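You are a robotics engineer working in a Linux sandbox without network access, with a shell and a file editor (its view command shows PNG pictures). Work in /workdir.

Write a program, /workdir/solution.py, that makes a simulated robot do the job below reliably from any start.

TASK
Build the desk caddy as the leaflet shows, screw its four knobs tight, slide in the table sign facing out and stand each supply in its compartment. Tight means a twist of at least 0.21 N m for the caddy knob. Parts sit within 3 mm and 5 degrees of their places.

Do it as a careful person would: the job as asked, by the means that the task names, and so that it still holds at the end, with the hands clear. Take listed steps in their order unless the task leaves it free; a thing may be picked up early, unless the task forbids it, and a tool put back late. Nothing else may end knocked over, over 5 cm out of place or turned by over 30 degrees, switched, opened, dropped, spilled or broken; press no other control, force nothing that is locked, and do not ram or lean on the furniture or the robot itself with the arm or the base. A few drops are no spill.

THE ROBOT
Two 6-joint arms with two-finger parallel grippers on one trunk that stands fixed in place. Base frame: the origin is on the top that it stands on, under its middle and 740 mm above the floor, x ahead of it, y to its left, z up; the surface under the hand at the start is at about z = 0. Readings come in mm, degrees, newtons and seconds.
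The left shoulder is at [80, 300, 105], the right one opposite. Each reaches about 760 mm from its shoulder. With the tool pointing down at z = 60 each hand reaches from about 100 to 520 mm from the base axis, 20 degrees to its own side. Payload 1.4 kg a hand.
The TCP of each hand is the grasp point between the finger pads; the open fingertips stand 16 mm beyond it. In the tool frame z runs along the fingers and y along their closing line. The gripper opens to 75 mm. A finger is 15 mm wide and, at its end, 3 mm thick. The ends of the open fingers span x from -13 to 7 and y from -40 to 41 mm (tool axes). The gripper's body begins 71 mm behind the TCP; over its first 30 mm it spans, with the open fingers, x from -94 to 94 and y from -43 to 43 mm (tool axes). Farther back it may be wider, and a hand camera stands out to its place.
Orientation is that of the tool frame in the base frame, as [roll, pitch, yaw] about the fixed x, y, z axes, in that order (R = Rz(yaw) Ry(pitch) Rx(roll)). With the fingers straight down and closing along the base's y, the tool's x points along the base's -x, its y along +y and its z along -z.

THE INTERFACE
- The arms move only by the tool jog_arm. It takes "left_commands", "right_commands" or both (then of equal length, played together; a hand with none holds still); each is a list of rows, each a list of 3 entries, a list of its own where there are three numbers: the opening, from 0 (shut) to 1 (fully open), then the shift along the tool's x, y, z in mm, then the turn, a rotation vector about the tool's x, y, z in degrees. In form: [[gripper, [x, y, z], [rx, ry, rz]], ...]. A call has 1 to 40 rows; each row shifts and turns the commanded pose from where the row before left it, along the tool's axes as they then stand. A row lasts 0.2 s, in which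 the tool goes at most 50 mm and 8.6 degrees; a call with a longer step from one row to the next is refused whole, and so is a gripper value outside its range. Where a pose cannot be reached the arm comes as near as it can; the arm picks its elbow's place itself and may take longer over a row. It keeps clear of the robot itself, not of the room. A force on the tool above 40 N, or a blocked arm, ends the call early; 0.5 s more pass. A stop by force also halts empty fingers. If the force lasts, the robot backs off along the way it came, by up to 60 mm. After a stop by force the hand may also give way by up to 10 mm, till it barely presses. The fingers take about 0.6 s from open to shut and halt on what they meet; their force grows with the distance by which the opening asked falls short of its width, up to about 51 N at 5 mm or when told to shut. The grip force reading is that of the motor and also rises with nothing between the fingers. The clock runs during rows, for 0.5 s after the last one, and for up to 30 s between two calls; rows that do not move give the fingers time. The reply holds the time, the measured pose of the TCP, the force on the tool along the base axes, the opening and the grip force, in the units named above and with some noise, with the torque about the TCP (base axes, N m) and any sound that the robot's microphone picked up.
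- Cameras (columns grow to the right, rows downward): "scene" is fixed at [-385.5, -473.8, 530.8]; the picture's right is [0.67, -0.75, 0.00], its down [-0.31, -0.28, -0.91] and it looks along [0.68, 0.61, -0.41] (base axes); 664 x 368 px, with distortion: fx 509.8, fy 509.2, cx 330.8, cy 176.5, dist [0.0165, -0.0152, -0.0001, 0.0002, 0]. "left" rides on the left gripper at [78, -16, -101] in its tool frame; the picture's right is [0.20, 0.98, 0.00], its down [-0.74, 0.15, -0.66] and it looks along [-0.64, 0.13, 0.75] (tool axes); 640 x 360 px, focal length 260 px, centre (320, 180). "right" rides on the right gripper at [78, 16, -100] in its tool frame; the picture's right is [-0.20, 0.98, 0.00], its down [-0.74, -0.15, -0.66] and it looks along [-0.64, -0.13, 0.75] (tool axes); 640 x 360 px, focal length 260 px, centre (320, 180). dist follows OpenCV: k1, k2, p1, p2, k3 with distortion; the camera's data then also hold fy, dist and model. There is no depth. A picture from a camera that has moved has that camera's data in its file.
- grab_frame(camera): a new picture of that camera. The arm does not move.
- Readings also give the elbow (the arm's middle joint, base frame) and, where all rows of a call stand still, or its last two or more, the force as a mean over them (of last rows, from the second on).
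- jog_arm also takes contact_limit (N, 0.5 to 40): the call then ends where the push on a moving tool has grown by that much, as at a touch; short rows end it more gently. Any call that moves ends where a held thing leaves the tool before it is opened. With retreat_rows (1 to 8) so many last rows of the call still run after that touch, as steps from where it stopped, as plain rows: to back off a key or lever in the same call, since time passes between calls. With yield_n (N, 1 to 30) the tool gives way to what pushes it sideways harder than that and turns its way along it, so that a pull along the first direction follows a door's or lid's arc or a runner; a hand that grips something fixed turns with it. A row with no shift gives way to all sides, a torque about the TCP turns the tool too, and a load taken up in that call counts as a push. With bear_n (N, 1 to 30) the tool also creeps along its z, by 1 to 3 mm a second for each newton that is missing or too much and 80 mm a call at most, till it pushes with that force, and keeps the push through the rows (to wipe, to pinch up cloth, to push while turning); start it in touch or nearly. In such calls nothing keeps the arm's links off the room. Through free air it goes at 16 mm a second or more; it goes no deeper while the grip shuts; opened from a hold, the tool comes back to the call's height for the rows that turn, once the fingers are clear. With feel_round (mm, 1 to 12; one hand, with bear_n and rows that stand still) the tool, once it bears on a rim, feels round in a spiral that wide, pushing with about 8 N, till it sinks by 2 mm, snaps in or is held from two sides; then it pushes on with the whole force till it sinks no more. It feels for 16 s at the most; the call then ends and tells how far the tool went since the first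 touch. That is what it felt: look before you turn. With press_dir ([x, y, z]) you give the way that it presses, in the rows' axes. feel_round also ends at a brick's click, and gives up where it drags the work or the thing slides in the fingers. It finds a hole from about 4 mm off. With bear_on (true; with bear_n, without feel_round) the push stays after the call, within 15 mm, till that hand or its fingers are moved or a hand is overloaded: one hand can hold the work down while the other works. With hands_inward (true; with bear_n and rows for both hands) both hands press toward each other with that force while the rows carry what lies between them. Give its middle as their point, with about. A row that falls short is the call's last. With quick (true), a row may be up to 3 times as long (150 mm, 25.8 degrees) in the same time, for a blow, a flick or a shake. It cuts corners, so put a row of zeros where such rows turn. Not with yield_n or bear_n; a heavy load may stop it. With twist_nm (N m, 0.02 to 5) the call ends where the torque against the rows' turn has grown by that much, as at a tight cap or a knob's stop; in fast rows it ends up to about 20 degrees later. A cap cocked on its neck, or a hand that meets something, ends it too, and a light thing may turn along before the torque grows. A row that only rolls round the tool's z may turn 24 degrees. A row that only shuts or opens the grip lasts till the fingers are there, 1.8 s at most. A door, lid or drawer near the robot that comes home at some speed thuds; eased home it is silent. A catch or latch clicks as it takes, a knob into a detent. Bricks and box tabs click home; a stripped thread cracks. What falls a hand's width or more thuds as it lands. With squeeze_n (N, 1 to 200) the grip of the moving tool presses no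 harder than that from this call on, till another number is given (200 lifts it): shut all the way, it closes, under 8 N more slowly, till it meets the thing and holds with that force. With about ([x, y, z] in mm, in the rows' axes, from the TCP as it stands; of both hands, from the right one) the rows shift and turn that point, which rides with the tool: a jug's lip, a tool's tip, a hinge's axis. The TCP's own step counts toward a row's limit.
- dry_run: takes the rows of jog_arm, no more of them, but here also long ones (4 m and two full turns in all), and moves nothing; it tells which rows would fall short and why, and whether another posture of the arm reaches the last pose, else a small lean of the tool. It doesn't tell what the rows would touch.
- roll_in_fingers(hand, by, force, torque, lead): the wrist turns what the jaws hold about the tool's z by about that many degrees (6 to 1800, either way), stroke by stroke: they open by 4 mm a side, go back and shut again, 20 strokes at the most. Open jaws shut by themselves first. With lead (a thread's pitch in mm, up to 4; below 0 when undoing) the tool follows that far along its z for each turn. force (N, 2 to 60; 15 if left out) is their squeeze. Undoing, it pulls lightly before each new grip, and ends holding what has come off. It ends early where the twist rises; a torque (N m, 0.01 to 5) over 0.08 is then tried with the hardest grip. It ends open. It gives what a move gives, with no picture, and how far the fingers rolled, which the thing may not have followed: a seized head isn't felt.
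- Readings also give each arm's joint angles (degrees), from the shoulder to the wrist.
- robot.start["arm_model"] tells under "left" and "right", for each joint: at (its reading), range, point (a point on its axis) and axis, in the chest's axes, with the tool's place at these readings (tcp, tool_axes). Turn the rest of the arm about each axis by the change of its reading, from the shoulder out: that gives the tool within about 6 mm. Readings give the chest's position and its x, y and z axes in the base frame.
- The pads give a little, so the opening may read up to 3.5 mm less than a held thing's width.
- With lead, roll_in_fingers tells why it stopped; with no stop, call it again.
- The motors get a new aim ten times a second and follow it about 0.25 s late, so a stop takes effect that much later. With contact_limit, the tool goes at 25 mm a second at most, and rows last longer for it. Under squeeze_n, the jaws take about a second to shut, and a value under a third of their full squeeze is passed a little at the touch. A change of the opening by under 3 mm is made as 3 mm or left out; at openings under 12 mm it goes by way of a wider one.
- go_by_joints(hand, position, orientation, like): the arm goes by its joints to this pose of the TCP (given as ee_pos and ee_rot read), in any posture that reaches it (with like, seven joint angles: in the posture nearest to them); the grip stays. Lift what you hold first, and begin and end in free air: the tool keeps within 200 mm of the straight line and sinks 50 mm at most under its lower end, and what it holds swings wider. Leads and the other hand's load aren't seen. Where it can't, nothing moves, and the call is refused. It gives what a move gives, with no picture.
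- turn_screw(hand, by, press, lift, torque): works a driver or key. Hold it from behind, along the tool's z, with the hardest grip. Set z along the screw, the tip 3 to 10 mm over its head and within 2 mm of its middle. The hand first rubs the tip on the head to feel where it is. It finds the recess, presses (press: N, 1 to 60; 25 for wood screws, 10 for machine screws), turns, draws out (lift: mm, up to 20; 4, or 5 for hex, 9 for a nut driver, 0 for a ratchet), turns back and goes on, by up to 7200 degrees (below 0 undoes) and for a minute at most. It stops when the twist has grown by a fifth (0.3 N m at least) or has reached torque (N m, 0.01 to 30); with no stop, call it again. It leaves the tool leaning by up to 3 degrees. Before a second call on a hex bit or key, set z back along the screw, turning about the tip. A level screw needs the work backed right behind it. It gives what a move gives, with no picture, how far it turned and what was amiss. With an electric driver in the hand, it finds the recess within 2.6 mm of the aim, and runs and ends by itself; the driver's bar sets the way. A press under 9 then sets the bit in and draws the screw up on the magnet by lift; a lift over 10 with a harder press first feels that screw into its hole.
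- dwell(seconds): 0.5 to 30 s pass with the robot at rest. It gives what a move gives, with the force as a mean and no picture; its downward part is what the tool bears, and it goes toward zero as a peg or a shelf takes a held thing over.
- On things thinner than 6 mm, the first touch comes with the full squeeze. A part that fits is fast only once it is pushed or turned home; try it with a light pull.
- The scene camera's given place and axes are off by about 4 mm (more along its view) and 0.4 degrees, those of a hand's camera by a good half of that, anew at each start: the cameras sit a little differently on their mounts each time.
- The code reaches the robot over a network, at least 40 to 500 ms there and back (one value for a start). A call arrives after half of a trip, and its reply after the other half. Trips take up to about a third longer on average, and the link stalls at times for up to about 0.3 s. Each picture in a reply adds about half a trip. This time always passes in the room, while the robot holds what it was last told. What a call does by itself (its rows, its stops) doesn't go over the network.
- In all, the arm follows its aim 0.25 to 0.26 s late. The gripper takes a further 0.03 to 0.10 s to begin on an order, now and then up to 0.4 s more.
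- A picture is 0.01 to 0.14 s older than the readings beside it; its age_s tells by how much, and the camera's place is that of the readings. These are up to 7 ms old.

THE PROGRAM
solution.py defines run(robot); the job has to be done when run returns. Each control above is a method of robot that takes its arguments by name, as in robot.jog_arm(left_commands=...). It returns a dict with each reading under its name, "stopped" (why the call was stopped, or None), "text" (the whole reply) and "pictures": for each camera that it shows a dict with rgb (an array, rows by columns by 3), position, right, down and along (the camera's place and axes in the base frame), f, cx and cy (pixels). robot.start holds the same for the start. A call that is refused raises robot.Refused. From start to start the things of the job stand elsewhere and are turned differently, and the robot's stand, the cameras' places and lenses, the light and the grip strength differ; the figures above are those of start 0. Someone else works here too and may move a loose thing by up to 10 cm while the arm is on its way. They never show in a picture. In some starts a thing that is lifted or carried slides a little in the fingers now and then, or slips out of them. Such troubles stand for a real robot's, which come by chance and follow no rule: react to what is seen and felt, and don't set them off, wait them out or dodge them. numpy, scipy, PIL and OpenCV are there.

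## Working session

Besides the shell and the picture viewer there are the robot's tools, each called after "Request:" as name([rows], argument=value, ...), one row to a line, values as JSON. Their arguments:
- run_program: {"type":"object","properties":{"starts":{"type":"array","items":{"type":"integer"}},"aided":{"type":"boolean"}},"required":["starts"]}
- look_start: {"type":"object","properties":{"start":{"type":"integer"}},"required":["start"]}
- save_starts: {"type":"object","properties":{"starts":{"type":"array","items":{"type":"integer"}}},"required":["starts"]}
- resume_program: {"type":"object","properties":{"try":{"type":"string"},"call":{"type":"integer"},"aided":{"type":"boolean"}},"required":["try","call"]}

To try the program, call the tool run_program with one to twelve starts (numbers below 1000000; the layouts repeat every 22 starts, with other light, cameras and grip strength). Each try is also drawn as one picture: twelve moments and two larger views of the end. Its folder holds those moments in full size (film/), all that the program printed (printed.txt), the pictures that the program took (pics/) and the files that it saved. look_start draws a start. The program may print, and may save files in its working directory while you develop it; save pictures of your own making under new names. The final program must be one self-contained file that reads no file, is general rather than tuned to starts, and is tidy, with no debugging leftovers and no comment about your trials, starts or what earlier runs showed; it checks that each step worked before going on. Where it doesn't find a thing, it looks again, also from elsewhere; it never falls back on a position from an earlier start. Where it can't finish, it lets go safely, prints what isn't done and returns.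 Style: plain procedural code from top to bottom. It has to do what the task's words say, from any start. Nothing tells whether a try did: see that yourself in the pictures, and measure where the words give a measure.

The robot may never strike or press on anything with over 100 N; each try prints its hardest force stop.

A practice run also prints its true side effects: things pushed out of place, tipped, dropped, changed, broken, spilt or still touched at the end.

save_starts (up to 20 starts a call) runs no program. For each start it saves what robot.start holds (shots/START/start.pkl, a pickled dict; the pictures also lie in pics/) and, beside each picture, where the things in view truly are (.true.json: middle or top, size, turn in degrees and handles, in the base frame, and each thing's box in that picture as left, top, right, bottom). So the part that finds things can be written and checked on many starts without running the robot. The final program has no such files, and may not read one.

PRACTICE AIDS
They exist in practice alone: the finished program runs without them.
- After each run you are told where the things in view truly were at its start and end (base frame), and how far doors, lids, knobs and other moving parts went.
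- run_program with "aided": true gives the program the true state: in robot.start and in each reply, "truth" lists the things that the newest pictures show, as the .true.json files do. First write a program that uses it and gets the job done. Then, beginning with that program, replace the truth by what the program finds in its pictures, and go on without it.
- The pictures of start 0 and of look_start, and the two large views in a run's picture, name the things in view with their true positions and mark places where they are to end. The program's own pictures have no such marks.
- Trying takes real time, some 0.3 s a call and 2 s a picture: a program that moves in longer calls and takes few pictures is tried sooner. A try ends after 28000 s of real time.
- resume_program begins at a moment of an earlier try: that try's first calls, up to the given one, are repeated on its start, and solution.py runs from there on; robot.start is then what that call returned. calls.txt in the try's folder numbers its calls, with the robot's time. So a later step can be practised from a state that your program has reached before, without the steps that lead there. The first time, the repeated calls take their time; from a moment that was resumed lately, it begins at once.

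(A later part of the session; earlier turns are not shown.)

```bash
cd /workdir && cat src/i_skills.py
```

```text
# ---------------------------------------------------------------- taking and letting go

AT_GRASP = [2.2, 2.2, 2.2, 2, 2, 2.5]


def shows(job, view, thing, span):
    """Fits a standing thing to this view, looking wider if need be; tells whether it is there."""
    return locate(job, view, thing, span, 6) or locate(job, view, thing, 48, 3)


def see(job, view, thing, span=6):
    if not shows(job, view, thing, span):
        thing["state"] = "lost"
        raise RuntimeError(f"the {thing['name']} is not where it was")


def see_held(job, view):
    thing = job["held"][view["hand"]]
    if not locate_in_hand(job, view, thing):
        raise RuntimeError(f"the {thing['name']} does not sit in the fingers as it should")


def reach_round(job, hand, thing, grasp, part):
    """Brings the open fingers to this grasp, guided by the camera; gives up if the thing stands otherwise than planned."""
    planned, lags = thing["pose"], []
    before = backed_off(job, hand, planned @ grasp, part["standoff"])
    short = inv(planned) @ backed_off(job, hand, planned @ grasp, SHORT)
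    job["opening"][hand] = part["thickness"] + WAY_IN
    travel(job, hand, joints_to_reach(job, hand, before))
    for attempt in range(8):
        view = look(job, hand)
        see(job, view, thing, 6 if attempt else 28)
        at = thing["pose"] @ grasp
        if not is_near(planned, thing["pose"], 10):
            move_straight(job, hand, before)
            return False
        way = joints_to_reach(job, hand, np.array([thing["pose"] @ short, at, drawn_up(job, hand, at, thing)]))
        if not attempt and not would_follow(job, hand, way):
            job["failed at"][hand].append(way[1])
            return False
        miss = offset(thing["pose"] @ short, view["tool"])
        note("reach miss", miss)
        if (np.abs(miss) < np.array([1.8, 1.5, 4, 1.3, 1.3, 1.3]) * (1 + attempt / 8)).all():
            move_straight(job, hand, at @ inv(view["tool"]) @ true_pose(job, hand, job["aim"][hand]), 8, 3)
            if settle(job, hand, at, AT_GRASP):
                return True
            break
        approach(job, hand, thing["pose"] @ short, lags, -8 * at[:3, Z])
    raise RuntimeError(f"the hand does not settle over the {thing['name']}")


def shut_on(job, hand, thickness, squeeze=200):
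    """Shuts the fingers; tells whether they hold something of this thickness."""
    set_opening(job, hand, 0, rest=6, squeeze_n=squeeze)
    width = job["reading"][hand + "_gripper_width"]
    note("width", width, thickness)
    return max(1.2, thickness - 4) < width < thickness + 2.5


def take(job, hand, thing, grasp):
    """Picks up a standing thing, unless the hand has it already; tells whether it stood and is held as planned."""
    if job["held"][hand]:
        return True
    if not reach_round(job, hand, thing, grasp, thing):
        return False
    view = look(job, hand)
    locate(job, view, thing)
    note("at grasp", offset(thing["pose"] @ grasp, view["tool"]))
    if not shut_on(job, hand, thing["thickness"] + askew(thing, grasp) / 6, 10 if askew(thing, grasp) > 3 else thing["squeeze"]):
        raise RuntimeError(f"the fingers missed the {thing['name']}")
    grip = flat_grip(flattened(thing, grasp), inv(thing["pose"]) @ view["tool"])
    thing.update({"state": "held", "grip": grip, "flat grip": grip, "fits": [], "taken at": thing["pose"], "tries": 0})
    job["held"][hand] = thing
    start = true_pose(job, hand, job["aim"][hand])
    move_straight(job, hand, eased(job, hand, raised(start, LIFT), start[Z, 3], -1), 8)
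    move_straight(job, hand, drawn_up(job, hand, start, thing), 8, squeeze_n=thing["squeeze"])
    see_held(job, look(job, hand))
    return is_near(grip, thing["grip"], 8)


def note_sag(job, hand):
    """Notes how far the free hand hangs under its aim."""
    job["sag"] = -held_up(job, hand)


def open_up(job, hand, thickness):
    """Takes the push off and opens the fingers a little."""
    carry_on(job, hand, [0, 0, held_up(job, hand) + job["sag"]])
    set_opening(job, hand, thickness + WAY_OUT, rest=3)


def let_go(job, hand):
    thing = job["held"][hand]
    open_up(job, hand, thing["thickness"])
    job["held"][hand], thing["state"] = None, "lost"
    carry_on(job, hand, [0, 0, 45], mm=12)


def set_down(job, hand, spot):
    """Stands the held thing on the table, or back in its rack."""
    thing, lags = job["held"][hand], []
    travel(job, hand, joints_to_reach(job, hand, raised(spot, 40) @ inv(thing["grip"])))
    for _ in range(3):
        see_held(job, look(job, hand))
        approach(job, hand, raised(spot, 12 + 6 * thing["rack"]) @ inv(thing["grip"]), lags, [0, 0, 10])
    note_sag(job, hand)
    if not thing["rack"]:
        carry_on(job, hand, [0, 0, -5 - (true_pose(job, hand) @ thing["grip"])[Z, 3]], mm=4)
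    elif not slide_down(job, hand, inv(job["caddy"]["pose"]) @ spot, 18, 0, 5):
        raise RuntimeError(f"the {thing['name']} does not go back into its rack")
    let_go(job, hand)
    thing.update(state="loose", pose=spot, rest=thing["rests"][0])
    see(job, look(job, hand), thing, 12)


def relay(job, hand, thing, grasp, spot):
    if take(job, hand, thing, grasp):
        set_down(job, hand, spot)


def slide_caddy(job, hand, part, grasp, goal):
    """Slides and turns the caddy on the table by one of its parts."""
    caddy = job["caddy"]
    if not reach_round(job, hand, caddy, grasp, part):
        return
    note_sag(job, hand)
    shut_on(job, hand, part["thickness"])
    path, aim = slide_path(caddy["pose"], goal), true_pose(job, hand, job["aim"][hand])
    drive(job, hand, joints_to_reach(job, hand, path @ inv(caddy["pose"]) @ aim))
    caddy["pose"] = levelled(true_pose(job, hand) @ inv(grasp), np.eye(4))
    open_up(job, hand, part["thickness"])
    carry_on(job, hand, [0, 0, 50], mm=12)
    see(job, look(job, hand), caddy, 16)


# ---------------------------------------------------------------- putting things into the caddy

SEARCH = [(0, 0), (0, 0), (0, 0.8), (0, -0.8), (0.8, 0), (-0.8, 0), (0.8, 1.4), (-0.8, -1.4)]


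def from_seat(job, hand, seat, q=None):
    """How far the held thing is from its seat in the caddy, along and about the seat's axes."""
    return offset(job["caddy"]["pose"] @ seat, true_pose(job, hand, q) @ job["held"][hand]["grip"])


def line_up(job, hand, place, lags):
    """Brings the held thing to this place over the caddy, guided by the camera."""
    thing, caddy = job["held"][hand], job["caddy"]
    for attempt in range(10):
        approach(job, hand, caddy["pose"] @ place @ inv(thing["grip"]), lags, [0, 0, 10])
        view = look(job, hand)
        see(job, view, caddy)
        see_held(job, view)
        miss = from_seat(job, hand, place)
        note("line up miss", miss)
        if (np.abs(miss) < np.array([0.9, 0.8, 2.5, 0.9, 0.9, 0.7 if has_heading(thing) else 9]) * (1 + attempt / 6)).all():
            return note_sag(job, hand)
    raise RuntimeError(f"the {thing['name']} does not settle over its seat")


def lower_to(job, hand, seat, height):
    """Leads the held thing toward this height over its seat; tells how high it has come to rest."""
    carry_on(job, hand, [0, 0, height - from_seat(job, hand, seat, job["aim"][hand])[Z] + job["sag"]], mm=4)
    note("lower", height, from_seat(job, hand, seat), job["reading"][hand + "_wrist_force"])
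    return from_seat(job, hand, seat)[Z]


def jiggle(job, hand, seat, size):
    """Shifts and turns the held thing a little each way, to free it from an edge."""
    frame, start = job["caddy"]["pose"] @ seat, true_pose(job, hand, job["aim"][hand])
    steps = size * np.array([(1, 0, 0), (0, 1, 0.4), (-1, 0, 0), (0, -1, -0.4), (0.7, 0.7, -0.4), (-0.7, -0.7, 0.4), (0.3, 0.3, 0), (0, 0, 0)])
    drive(job, hand, joints_to_reach(job, hand, np.array([frame @ upright(x, y, 0, yaw) @ inv(frame) @ start for x, y, yaw in steps])))
    note("jiggle", from_seat(job, hand, seat))
    return from_seat(job, hand, seat)[Z]


def slide_down(job, hand, seat, start, end, slack):
    """Leads the held thing down between two heights, freeing it where it catches; tells whether it got there."""
    for height in np.linspace(start, end, int((start - end) / 9) + 2)[1:]:
        reached = lower_to(job, hand, seat, height - 3 * (height == end))
        allowed = height + (slack if height == end else max(slack, 3.5))
        for size in (1.3, 2.5, 4):
            if reached > allowed:
                reached = jiggle(job, hand, seat, size)
        if reached > allowed:
            return False
    return True


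def enter_level(job, hand, seat, lags, _):
    entry = job["held"][hand]["entry"]
    line_up(job, hand, raised(seat, entry + 3), lags)
    return lower_to(job, hand, seat, entry - 7) < entry - 3.5


def enter_by_corner(job, hand, seat, lags, end):
    """Dips one corner of a plate into its groove, pushes it home there and brings the other corner down."""
    plate = job["held"][hand]
    half, mouth = plate["model"]["bounds"][1][X], raised(seat, plate["entry"])

    def place(x, y, z, slant, yaw):
        tilt = end * slant * np.degrees(np.arcsin(4 / half))
        return mouth @ pose([end * (half + x), y, z], spin(Z, yaw) @ spin(Y, tilt)) @ pose([-end * half, 0, 0])

    def lead(*keys):
        """Leads the plate through these places; tells the heights of its two corners over the mouth."""
        places = [place(*k) for a, b in zip(keys, keys[1:]) for k in np.linspace(a, b, int(np.abs(np.subtract(a, b)).max() / 1.5) + 3)[1:]]
        tools = job["caddy"]["pose"] @ np.array(places) @ inv(plate["grip"])
        drive(job, hand, joints_to_reach(job, hand, tools) + usual_lag(lags))
        corners = apply(inv(job["caddy"]["pose"] @ mouth) @ true_pose(job, hand) @ plate["grip"], np.outer([end, -end], [half, 0, 0]))
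        note("corners", corners[0, X] * end - half, corners[:, Y], corners[:, Z], job["reading"][hand + "_wrist_force"])
        return corners[:, Z]

    over, dipped, level = (-1.8, 0, 3, 1, 0), (-1.8, 0, -5.5, 1, 0), (2.5, 0, -6, 0, 0)
    line_up(job, hand, place(*over), lags)
    if lead(over, dipped)[0] > -3 and lead(dipped, (-1.8, 3, -5.5, 1, 0), (-1.8, -3, -5.5, 1, 0), dipped)[0] > -3:
        return False
    if lead(dipped, (3, 0, -6, 1, 0), level).max() > -3:
        lead(level, (2.5, 0, -6, 0, 2.2), (2.5, 0, -6, 0, -2.2), level)
    return lead(level, (0, 0, -9, 0, 0)).max() < -3.5


def insert(job, hand, seat):
    """Feels for the mouth of the seat and slides the held thing in."""
    thing, lags = job["held"][hand], []
    for attempt, (x, y) in enumerate(SEARCH):
        enter = enter_by_corner if thing["rack"] else enter_level
        if (enter(job, hand, seat @ upright(x, y), lags, (-1) ** attempt)
                and slide_down(job, hand, seat, thing["entry"] - 9, thing["release"], thing["slack"] + 0.4 * attempt)):
            return
        lower_to(job, hand, seat, thing["entry"] + 12)
    raise RuntimeError(f"the {thing['name']} does not go in")


def is_seated(job, view, thing, place):
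    """Tells whether the view shows the thing at this place in the caddy."""
    expected = job["caddy"]["pose"] @ place
    bodies = [dict(thing, pose=expected)] + scene(job, view, dict(thing, pose=expected))[1:]
    share = fit(view, bodies, [1, 1, 4, 1, 1, 1 if has_heading(thing) else 1e-3], stages=ROUGH_TO_FINE[1:])
    miss = offset(expected, bodies[0]["pose"])
    note("seated", thing["name"], share, colour_share(view, bodies), miss)
    return share > 0.3 and colour_match(view, bodies, share) > 0.3 and np.abs(miss).max() < 4.5


def check_seated(job, hand, thing, place):
    """Looks whether the thing that was let go sits at this place in the caddy, also from other sides."""
    view = look(job, hand)
    for _ in range(3):
        if shows(job, view, job["caddy"], 12) and is_seated(job, view, thing, place):
            return
        view, = look_over(job, hand, apply(job["caddy"]["pose"], CADDY_OUTLINE), 1, [view]) or [view]
    raise RuntimeError(f"the {thing['name']} does not sit in its seat")


def build_in(job, thing, seat, state):
    thing.update(state=state, seat=seat)
    job["caddy"]["model"] = joined([(BASE, np.eye(4))] + [(t["model"], t["seat"]) for t in job["things"] if is_in(t)])


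def build(job, hand, thing, grasp, seat):
    """Takes a thing, puts it into its seat and checks that it is there."""
    caddy, threaded = job["caddy"], bool(thing["swing"])
    if not take(job, hand, thing, grasp):
        return
    travel(job, hand, joints_to_reach(job, hand, caddy["pose"] @ raised(seat, waiting_height(job, thing)) @ inv(thing["grip"])))
    planned, grip = caddy["pose"], thing["grip"]
    view = look(job, hand)
    see(job, view, caddy, 16)
    see_held(job, view)
    if not (is_near(planned, caddy["pose"], 15) and is_near(grip, thing["grip"], 8)):
        return
    checkpoint(job, "over the seat " + thing["name"])
    thing["tries"] += 1
    move_straight(job, hand, caddy["pose"] @ raised(seat, thing["entry"] + 16) @ inv(thing["grip"]), 15)
    (start_thread if threaded else insert)(job, hand, seat)
    let_go(job, hand)
    check_seated(job, hand, thing, raised(seat, THREAD * threaded))
    build_in(job, thing, seat, "started" if threaded else "built")


# ---------------------------------------------------------------- screwing the knobs

THREAD, PULL, FREE_TURNS, MOST_TURNS = 6.0, 11, 5.6, 9
SNUG, TIGHT, IDLE_TWIST = 0.12, 0.33, 0.08
AT_KNOB = [2.2, 2.2, 1.5, 2, 2, 4]


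def twist_on(job, hand):
    return job["reading"][hand + "_moment"][Z]


def press_on(job, hand, force):
    """Presses down with about this force: enough to keep the caddy put, too little to slide the fingers down the knob."""
    for _ in range(3):
        missing = force - job["reading"][hand + "_wrist_force"][Z]
        if missing > 2.5:
            carry_on(job, hand, [0, 0, -min(missing, 12)], mm=8)


def turn_round(job, hand, middle, degrees, step, sink=0, **options):
    """Turns the aim clockwise round this point of the tool; tells whether the twist that was asked for ended that."""
    start = raised(true_pose(job, hand, job["aim"][hand]), -sink)
    axis, turns = pose(apply(start, middle)), np.linspace(0, -degrees, int(degrees / step + 1.99))[0 if sink else 1:]
    path = joints_to_reach(job, hand, axis @ pose(R=spin(Z, turns)) @ inv(axis) @ start)
    grown = drive(job, hand, path[np.minimum.accumulate(may_take(hand, path, job["reading"][hand + "_gripper_width"], 2))], **options)
    note("turn", degrees, grown, twist_on(job, hand), job["reading"][hand + "_wrist_force"], job["reading"][hand + "_gripper_width"], (inv(job["caddy"]["pose"]) @ true_pose(job, hand))[Z, 3] - RIM - 0.6)
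    return grown


def comes_along(job, hand, seat):
    """Pulls lightly at the held knob; tells whether the caddy rises with it, or at least is not seen to stay."""
    caddy, knob = job["caddy"], job["held"][hand]
    for pull in (PULL, 2 * PULL):
        lower_to(job, hand, seat, THREAD + pull)
        view, fits = look(job, hand), []
        for rise in (0, pull / 2):
            seen = dict(caddy, pose=raised(caddy["pose"], rise))
            share = fit(view, [seen] + scene(job, view, caddy)[1:], [4, 4, 8, 3, 3, 3])
            fits.append((share, offset(seen["pose"] @ seat, knob["pose"])[Z]))
        note("pull", np.array(fits).ravel())
        if max(fits)[0] < 0.45 or max(fits)[1] < THREAD + pull / 2:
            return True
    return False


def start_thread(job, hand, seat):
    """Sets the knob on its stud, gives it a first turn and tries whether the thread has caught."""
    knob = job["held"][hand]
    line_up(job, hand, raised(seat, knob["entry"] + 4), [])
    lower_to(job, hand, seat, THREAD - 4)
    jiggle(job, hand, seat, 1.8)
    knob.update(state="threaded", seat=seat, turned=-knob["swing"][-1], idle=[IDLE_TWIST], pulls=0)
    turn_round(job, hand, knob["grip"][:3, 3], -knob["swing"][-1], STROKE_STEP)
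    if not comes_along(job, hand, seat):
        knob["state"] = "held"
        raise RuntimeError("the knob's thread has not caught")
    lower_to(job, hand, seat, THREAD - 1)


def pull_tight(job, hand, knob):
    """Turns a snug knob on in small steps; returns the highest twist beyond that of idle turning."""
    twists, idle = [], max(IDLE_TWIST, np.median(knob["idle"]))
    while len(twists) < 12 and max(twists, default=0) < TIGHT:
        if len(twists) % 4 == 0:
            press_on(job, hand, min(15 + 2 * knob["pulls"], 19))
        turn_round(job, hand, np.zeros(3), 3.5, 1.8)
        twists.append(twist_on(job, hand) - idle)
    note("PULLED", np.array(twists), idle)
    knob["pulls"] += max(twists) > SNUG
    return max(twists)


def tighten(job, hand, knob, grasps):
    """Turns a knob through these grasps, stroke by stroke, till it is snug, and then pulls it tight."""
    caddy, stroke, snug = job["caddy"], STROKE_STEP * (len(grasps) - 1), knob["pulls"] > 0
    if not reach_round(job, hand, caddy, grasps[0], knob):
        return
    while settle(job, hand, caddy["pose"] @ grasps[0], AT_KNOB):
        if knob["turned"] > MOST_TURNS * 360:
            raise RuntimeError("the knob does not come tight")
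        if not shut_on(job, hand, knob["thickness"]):
            build_in(job, knob, None, "lost")
            raise RuntimeError("the knob is not on its stud")
        start, twist = true_pose(job, hand, job["aim"][hand]), 0
        if snug:
            twist = pull_tight(job, hand, knob)
            snug = twist > SNUG
        elif knob["turned"] + stroke < FREE_TURNS * 360:
            snug = turn_round(job, hand, np.zeros(3), stroke, 3 * STROKE_STEP, 4, quick=True, twist_nm=2 * SNUG)
            knob["idle"].append(twist_on(job, hand))
        else:
            press_on(job, hand, 11)
            snug = turn_round(job, hand, np.zeros(3), stroke, STROKE_STEP, twist_nm=SNUG)
        angle = wrap(yaw_of(start @ inv(true_pose(job, hand))) - 150) + 150
        knob["turned"] += max(30, angle)
        move_straight(job, hand, turned(start, -angle), 12, 8, rest=0)
        job["opening"][hand] = knob["thickness"] + WAY_IN + 8
        if twist > max(TIGHT - 0.03 * max(knob["pulls"] - 2, 0), 0.26):
            knob["state"] = "built"
            drive(job, hand, [], rest=3)
            break
        back = np.r_[[angle] * 3, np.linspace(angle, 0, int(abs(angle) / 22) + 2)]
        drive(job, hand, joints_to_reach(job, hand, raised(turned(start, -back), 1)), quick=True)
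        see(job, look(job, hand), caddy, 12)
    carry_on(job, hand, [0, 0, 45], mm=12)
    see(job, look(job, hand), caddy, 12)
```

```bash
cd /workdir && cat src/h_planning.py src/z_main.py
```

```text
# ---------------------------------------------------------------- choosing hand, grasp and seat

EASY, HARDEST = 2.7, 14
WAY_IN, WAY_OUT, SHORT, LIFT, STROKE_STEP = 20, 12, 22, 15, 7.0
CADDY_OUTLINE = np.array([(x, y, 8) for x in range(-70, 71, 20) for y in range(-70, 71, 20) if 70 in (abs(x), abs(y))], float)


def supposing(job, thing, **changes):
    """The job as it would be with the thing changed so, and that thing."""
    moved = dict(thing, **changes)
    things = [moved if t is thing else t for t in job["things"]]
    return dict(job, things=things, caddy=things[0]), moved


def tilt_of(tools):
    return np.degrees(np.arccos(np.clip(-tools[..., Z, Z], -1, 1)))


def strain(job, hand, tools, width, ignore=None):
    """For each row of tool poses, how near it comes to the joints' limits, to things and to earlier mishaps; infinite if too near."""
    q = joints_to_reach(job, hand, tools)
    room, gap = joint_room(q).min(1), np.zeros(len(q))
    within = room > 1
    failures = sum(np.abs(q - failed).max(2).min(1) < 7 for failed in job["failed at"][hand])
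    if within.any():
        gaps, heights = clearance(job, hand, q[within].reshape(-1, 6), width, ignore=ignore)
        gap[within] = np.minimum(gaps, 4 * heights).reshape(within.sum(), -1).min(1)
    chance = job["random"].uniform(0, min(job["troubles"], 4) / 2, len(q))
    near_limits = 1.5 * ramp(room, 16, 3) + 2 * ramp(room, 4, 1)
    return np.where(gap > 0, near_limits + ramp(gap, 7, 0) + tilt_of(tools[:, 0]) / 50 + 2 * failures + chance, np.inf)


def eased(job, hand, tools, drop=0, room=6):
    """These tool poses, pitched about a point this far under the fingers where a joint would have less than this room."""
    pivot = -(np.expand_dims(drop, -1) * tools[..., Z, :3])[..., None, :]
    options = tools[..., None, :, :] @ pose(pivot, spin(Y, np.array([0, 4, -4, 8, -8, 12, -12, 16, -16, 21, -21.0]))) @ pose(-pivot)
    best = np.minimum(joint_room(joints_to_reach(job, hand, options)), room).argmax(-1)
    return np.take_along_axis(options, best[..., None, None, None], -3)[..., 0, :, :]


def backed_off(job, hand, at, distance, drop=0):
    """Tool poses back from these along the fingers, and more upward where the camera hangs low under the hand."""
    upward = ramp(-at[..., Z, X], 0.55, 0.95)
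    return eased(job, hand, at @ pose(-distance * np.stack([upward, 0 * upward, 1 - upward / 2], -1)), drop)


def drawn_up(job, hand, at, thing):
    """Tool poses after a thing is lifted off its place and drawn back; one from a rack is only pitched about its foot."""
    return backed_off(job, hand, raised(at, LIFT), LIFT, at[..., Z, 3] * thing["rack"])


def strain_to_take(job, hand, thing, grasps):
    at = thing["pose"] @ grasps
    before = backed_off(job, hand, at, thing["standoff"])
    eyes = (before @ job["mount"][hand])[:, None, :3, 3]
    sight_lines = eyes + np.linspace(0.3, 1, 20)[:, None] * (apply(thing["pose"], thing["marks"][0]) - eyes)
    hidden = ramp(gap_to_things(dict(job, racks=[]), sight_lines, np.zeros(20), thing), 12, 0)
    tools = np.stack([at, before, backed_off(job, hand, at, SHORT + 5), drawn_up(job, hand, at, thing)], 1)
    lever = np.abs(grasps[:, Z, 3] - thing["marks"][0, Z]) * np.hypot(*thing["pose"][:2, Z])
    cost = strain(supposing(job, thing, margin=-3)[0], hand, tools, thing["thickness"] + WAY_IN)
    return cost + hidden + askew(thing, grasps) / 10 + lever / 15


def waiting_height(job, thing):
    """How high over its seat a thing is clear of all that is in the caddy."""
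    return max(thing["entry"] + 20, job["caddy"]["model"]["bounds"][1][Z] + 10 - thing["seats"][0][Z, 3])


def strain_to_seat(job, hand, thing, seats, grasps):
    """The strain for each seat with each grasp; the camera should see much of the caddy from over the seat."""
    tools, which = np.unique((seats[:, None] @ flattened(thing, grasps)).reshape(-1, 4, 4).round(5), axis=0, return_inverse=True)
    at, caddy = job["caddy"]["pose"] @ raised(tools, thing["release"]), job["caddy"]["pose"]
    over = raised(at, waiting_height(job, thing) - thing["release"])
    swung = [turned(raised(at, 25 * (n % 2)), angle) for n, angle in enumerate(thing["swing"] + thing["swing"][-1:])]
    cost = strain(job, hand, np.stack([at, over] + swung, 1), thing["thickness"] + WAY_OUT)
    cost += ramp(np.linalg.norm(at[:, :2, 3] - arm_root(hand)[:2], axis=1), 380, 560)
    seen = sight_of(over @ job["mount"][hand], open_view(job, hand, thing["thickness"]), apply(caddy, CADDY_OUTLINE)) > 0
    cost += 2 * ramp(seen.mean(1), 0.5, 0.15) + np.where((tilt_of(at) > thing["steepest"]) | (seen.mean(1) < 0.15), np.inf, 0)
    return cost[which].reshape(len(seats), -1)


def is_in(thing):
    return thing["state"] in ("started", "built")


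def free_seats(job, thing):
    taken = [t["seat"][:3, 3] for t in job["things"] if is_in(t) and t["name"] == thing["name"]]
    return np.array([s for s in thing["seats"] if all(np.linalg.norm(s[:3, 3] - place) > 20 for place in taken)])


def way_to_take(job, hand, thing, grasps):
    """The hand, the thing, those of the grasps by which it can take the thing, and their strain.

    The grasp in which a thing is held counts as the harder the more often it has failed.
    """
    if job["held"][hand]:
        return hand, thing, inv(thing["grip"])[None], np.full(1, 2.0 * thing["tries"])
    cost = strain_to_take(job, hand, thing, grasps)
    return hand, thing, grasps[np.isfinite(cost)], cost[np.isfinite(cost)]


def ways_to_take(job, things):
    """The ways in which the hands can take one of the things, the easiest first; a thing that is held goes before all."""
    pairs = [(hand, held) for hand, held in job["held"].items() if held] or [(hand, t) for hand in job["hands"] for t in things]
    ways = [way_to_take(job, hand, thing, thing["grasps"]) for hand, thing in pairs]
    return sorted([way for way in ways if len(way[3])], key=lambda way: way[3].min())


def best_way(job, ways):
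    """The least strain with which a thing can be built in, and the hand, thing, grasp and seat for it."""
    best = (np.inf,)
    for hand, thing, grasps, taking in ways:
        if taking.min(initial=np.inf) < best[0]:
            seats = free_seats(job, thing)
            cost = taking + strain_to_seat(job, hand, thing, seats, grasps)
            seat, grasp = np.unravel_index(cost.argmin(), cost.shape)
            if cost.min() < best[0]:
                best = (cost.min(), hand, thing, grasps[grasp], seats[seat])
    return best


def gap_on_table(job, points, ignore):
    """For each row of points near the table, the least gap to things, fixtures and whatever else lies about."""
    radii = np.zeros(points.shape[1])
    clutter = job["clutter"].query(points[..., :2])[0].min(1)
    return np.minimum.reduce([gap_to_things(job, points, radii, ignore), gap_to_fixtures(job, points, radii), clutter,
                              gap_to_balls(points, radii, COLUMN_BALLS[:, :3], COLUMN_BALLS[:, 3] + 25)])


def slide_path(start, goal):
    """Poses by which the caddy slides and turns from start to goal, both included."""
    shift, turn = (goal - start)[:3, 3], wrap(yaw_of(goal) - yaw_of(start))
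    shares = np.linspace(0, 1, int(max(np.linalg.norm(shift) / 8, abs(turn) / 4)) + 2)
    return pose(shares[:, None] * shift) @ turned(start, shares * turn)


def best_handle(job, goal):
    """The least strain with which the caddy can be slid to the goal, and the hand, part and grasp for it."""
    caddy, best = job["caddy"], (np.inf,)
    path = slide_path(caddy["pose"], goal)
    gaps = gap_on_table(job, apply(path, CADDY_OUTLINE), caddy)
    if gaps.min() < min(10, gaps[0] - 1):
        return best
    for hand in [hand for hand in job["hands"] if not job["held"][hand]]:
        for part in [t for t in job["things"] if t["state"] == "built" and len(t["handles"])]:
            grasps = part["seat"] @ part["handles"]
            along = path[::3] @ grasps[:, None]
            along = np.concatenate([along, (goal @ grasps)[:, None], raised(goal @ grasps, 50)[:, None]], 1)
            at = caddy["pose"] @ grasps
            cost = strain(job, hand, np.stack([at, backed_off(job, hand, at, part["standoff"])], 1), part["thickness"] + WAY_IN)
            cost += strain(job, hand, along, part["thickness"] + WAY_IN, caddy)
            if cost.min() < best[0]:
                best = (cost.min(), hand, part, grasps[cost.argmin()])
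    return best


def best_slide(job, strain_there, limit, least=0.0):
    """The best new pose for the caddy if, with the trouble of getting there, it makes a strain less than the limit."""
    caddy, best = job["caddy"], None
    goals = shifted(caddy["pose"], 70, 35, range(-150, 151, 30 if limit < HARDEST / 2 else 15))
    steps = offset(caddy["pose"], goals)
    trouble = 1 + np.linalg.norm(steps[:, :2], axis=1) / 50 + np.abs(steps[:, 5]) / 120
    for n in np.argsort(trouble)[1:]:
        if trouble[n] + least > limit:
            break
        handle = best_handle(job, goals[n])
        if np.isfinite(handle[0]):
            cost = trouble[n] + handle[0] / 3 + strain_there(supposing(job, caddy, pose=goals[n])[0])
            if cost < limit:
                limit, best = cost - 0.3, handle[1:] + (goals[n],)
    return limit, best


def strain_with_relay(job, things):
    """The least strain with which one of the things can be taken and, in another grasp if need be, built in."""
    for _, thing, _, taking in ways_to_take(job, things)[:1]:
        grasps = thing["grasps"]
        return taking.min() + best_way(job, [(hand, thing, grasps, np.zeros(len(grasps))) for hand in job["hands"]])[0]
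    return np.inf


def free_spots(job, thing, count):
    """Upright poses for the thing: in its rack, or on bare parts of the table, drawn by chance."""
    if thing["rack"]:
        return turned(levelled(thing["taken at"], thing["rest"]), [0, 180])
    places = job["random"].uniform([40, -750, 0], [400, 750, 0], (40 * count, 3))
    places = places[gap_on_table(job, places[:, None] + [0, 0, 15], thing) > 55][:count]
    return pose(places, spin(Z, job["random"].uniform(0, 360, len(places))))


def best_relay(job, ways, strain_there, limit):
    """The best spot to stand a thing on if, with the trouble of getting it there, that makes a strain less than the limit."""
    best = None
    for hand, thing, grasps, taking in [way for way in ways if job["held"][way[0]] or not way[1]["rack"]][:2]:
        spots = free_spots(job, thing, 300)
        for spot in spots[np.argsort(np.linalg.norm((spots - job["caddy"]["pose"])[:, :2, 3], axis=1))[:150]]:
            there, moved = supposing(dict(job, held=dict.fromkeys(SIDE)), thing, pose=spot)
            bringing = 2 + taking * (not job["held"][hand]) + strain_to_take(there, hand, moved, flattened(thing, grasps))
            if bringing.min() + 0.5 < limit:
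                cost = bringing.min() + strain_there(there, moved)
                if cost < limit:
                    limit, best = cost - 0.3, (hand, thing, grasps[bringing.argmin()], spot)
    return limit, best


def may_take(hand, q, width, room):
    """Whether these postures keep this far from the joints' limits and from the robot's own zones."""
    return (joint_room(q) > room) & (gap_to_zones(hand, q, width) > room / 2)


def best_stroke(job, knob):
    """The strain of the longest clockwise stroke round a knob on its stud, and the hand, knob and grasps along it."""
    grasps, strokes = turned(raised(knob["seat"] @ knob["grasps"][0], 1), np.arange(360, -360, -STROKE_STEP)), []
    tools = job["caddy"]["pose"] @ grasps
    for hand in job["hands"]:
        free = np.isfinite(strain(job, hand, np.stack([tools, raised(tools, knob["standoff"])], 1), knob["thickness"] + WAY_IN))
        for pressed in (0, 35):
            free &= may_take(hand, joints_to_reach(job, hand, raised(tools, -pressed)), knob["thickness"], 9)
        strokes += [(50 / len(grasps[stretch]) + 0.4 * (hand != job["at work"]), hand, knob, grasps[stretch])
                    for stretch in ndimage.find_objects(ndimage.label(free)[0]) if len(grasps[stretch]) > 7]
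    return min(strokes, key=lambda stroke: stroke[0], default=(np.inf,))


def tightening_plans(job, knob):
    """Plans toward tightening a knob, the best last."""
    limit, *stroke = best_stroke(job, knob)
    slide = best_slide(job, lambda there: best_stroke(there, knob)[0], min(limit, HARDEST), 2)[1] if limit > 5 else None
    return [(tighten, stroke), (slide_caddy, slide)]


def easier_plans(job, ways, limit):
    """Plans to slide the caddy or to stand a thing elsewhere after which it is built in with less strain, the best last."""
    def after_slide(there):
        return best_way(there, [way_to_take(there, *way[:3]) for way in ways[:2]])[0]

    def after_relay(there, moved):
        return best_way(there, ways_to_take(there, [moved]))[0]

    limit, slide = best_slide(job, after_slide, limit, ways[0][3].min())
    return [(slide_caddy, slide), (relay, best_relay(job, ways, after_relay, limit)[1])]


def clearing_plans(job, things):
    """Plans to get the caddy or a neighbour out of the way to one of the things, the best last."""
    def afterwards(there, *_):
        return strain_with_relay(there, things)

    neighbours = [t for t in standing_things(job)[1:] if t["name"] != things[0]["name"]
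                  and np.linalg.norm((t["pose"] - things[0]["pose"])[:2, 3]) < 160]
    limit, slide = best_slide(job, afterwards, min(afterwards(job), HARDEST) + job["troubles"], 3)
    return [(slide_caddy, slide), (relay, best_relay(job, ways_to_take(job, neighbours), afterwards, limit)[1])]


def building_plans(job, things):
    """Plans toward building in one of the things, the best last."""
    ways = ways_to_take(job, things)
    limit, *way = best_way(job, ways)
    note("direct", things[0]["name"], limit)
    choices = [(build, way)] + (easier_plans(job, ways, min(limit, HARDEST)) if ways and limit > EASY else [])
    return choices if any(plan for _, plan in choices) else clearing_plans(job, things)


def choose(job, things):
    """What to do next toward building in one of these things: a function and its arguments.

    Any other thing that a hand holds or that lies on the base is stood on the table first.
    """
    started = [t for t in things if t["state"] == "started"]
    on_base = [t for t in standing_things(job) if is_lying(t) and grounded(job, apply(t["pose"], t["marks"]))[:, Z].any()]
    strays = [way for way in ways_to_take(job, on_base) if all(way[1] is not t for t in things)]
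    if strays:
        choices = [(relay, best_relay(job, strays, lambda there, moved: strain_with_relay(there, [moved]), HARDEST)[1])]
    else:
        choices = tightening_plans(job, started[0]) if started else building_plans(job, things)
    if not any(plan for _, plan in choices):
        raise RuntimeError(f"no hand can get on with the {things[0]['name']}")
    choice = [choice for choice in choices if choice[1]][-1]
    note("choice", choice[0].__name__, choice[1][0], choice[1][1]["name"], *((tilt_of(choice[1][2]), choice[1][3][:2, 3], yaw_of(choice[1][3])) if len(choice[1]) > 3 else [len(choice[1][2])]))
    return choice
# ---------------------------------------------------------------- the job

def new_job(robot):
    caddy = dict(name="caddy", model=BASE, rest=np.eye(4), signs=np.zeros(1), rack=False, margin=0, state="lost")
    job = {"robot": robot, "reading": robot.start, "random": np.random.default_rng(0), "troubles": 0,
           "caddy": caddy, "things": [caddy] + [dict(kind, state="lost", missing=False) for kind in KINDS for _ in range(kind["count"])],
           "racks": [], "far edge": ([0], [NEAREST_LEAFLET]), "back wall": 600, "side edges": (-NEAREST_WALL, NEAREST_WALL),
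           "floor": OVER_EVERYTHING, "hands": list(SIDE), "at work": None, "held": dict.fromkeys(SIDE),
           "error": dict.fromkeys(SIDE, arm_error(0 * USUAL_ERRORS)), "tint": dict.fromkeys(SIDE, USUAL_TINT),
           "opening": dict.fromkeys(SIDE, 75), "lead": dict.fromkeys(SIDE, np.zeros(6)), "aim known": dict.fromkeys(SIDE, False),
           "failed at": {hand: [] for hand in SIDE}, "aim": {}, "mount": {}}
    for hand in SIDE:
        picture = robot.start["pictures"][hand]
        axes = Rotation.from_matrix(np.array([picture["right"], picture["down"], picture["along"]]).T).as_matrix()
        job["mount"][hand] = inv(read_pose(robot.start, hand)) @ pose(picture["position"], axes)
        job["aim"][hand] = motor_joints(job, hand)
    return job


def attempt(job, action, *arguments):
    """Runs an action and recovers from a mishap; tells whether it went without one."""
    try:
        action(job, *arguments)
        return True
    except (RuntimeError, job["robot"].Refused) as trouble:
        print("Trouble:", trouble)
        if action is not recover:
            attempt(job, recover)
        return False


def recover(job):
    """After a mishap, notes whether the hand still has its thing, lets go of anything else and lifts the hand clear."""
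    hand = job["at work"]
    if hand:
        job["failed at"][hand].append(job["aim"][hand])
        thing, width = job["held"][hand], job["reading"][hand + "_gripper_width"]
        if thing and width < max(1.2, thing["thickness"] - 5):
            job["held"][hand], thing["state"] = None, "lost"
        elif thing and thing["state"] == "threaded":
            job["held"][hand] = None
            build_in(job, thing, thing["seat"], "started")
        if not job["held"][hand] and job["opening"][hand] == 0 and width > 1.2:
            set_opening(job, hand, width + WAY_OUT, rest=3)
        start = true_pose(job, hand, job["aim"][hand])
        path = straight_path(job, hand, start, raised(start, np.clip(150 - start[Z, 3], 5, 70)), 10)
        drive(job, hand, path[np.minimum.accumulate(joint_room(path)) > 1])


def advance(job, things):
    """Does the next action toward building in one of these things; a lost one is looked for at once and again at last."""
    for thing in [job["caddy"]] + things:
        if thing["state"] == "lost" and (thing is job["caddy"] or not thing["missing"] or all(t["missing"] for t in things)):
            thing["missing"] = True
            search(job, thing)
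        thing["missing"] = thing["state"] == "lost"
    action, plan = choose(job, [t for t in things if not t["missing"]])
    action(job, *plan)


def do_step(job, kinds):
    """Builds in all things of these kinds, trying again after mishaps; tells whether they are all in."""
    names, job["troubles"], job["failed at"] = [kind["name"] for kind in kinds], 0, {hand: [] for hand in SIDE}
    for _ in range(60):
        left = [t for t in job["things"] if t["name"] in names and t["state"] != "built"]
        if not left or job["troubles"] > 8:
            break
        checkpoint(job, "before " + left[0]["name"])
        job["troubles"] += not attempt(job, advance, left)
    return not left


def put_away(job, hand):
    """Sets down what the hand still holds and parks it."""
    if job["held"][hand]:
        spots = free_spots(job, job["held"][hand], 300)
        tools = spots @ inv(job["held"][hand]["grip"])
        set_down(job, hand, spots[strain(job, hand, np.stack([tools, raised(tools, 50)], 1), 50).argmin()])
    park(job, hand)


def finish_job(job):
    for hand in sorted(SIDE, key=lambda hand: hand != job["at work"]):
        attempt(job, put_away, hand)
    left = [t["name"] for t in job["things"][1:] if t["state"] != "built"]
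    print("Not done: " + ", ".join(left) if left else "The caddy is built and filled.")


def run(robot):
    job = new_job(robot)
    if any(attempt(job, survey) for _ in range(3)):
        for kinds in STEPS:
            if not do_step(job, kinds):
                break
    finish_job(job)
```

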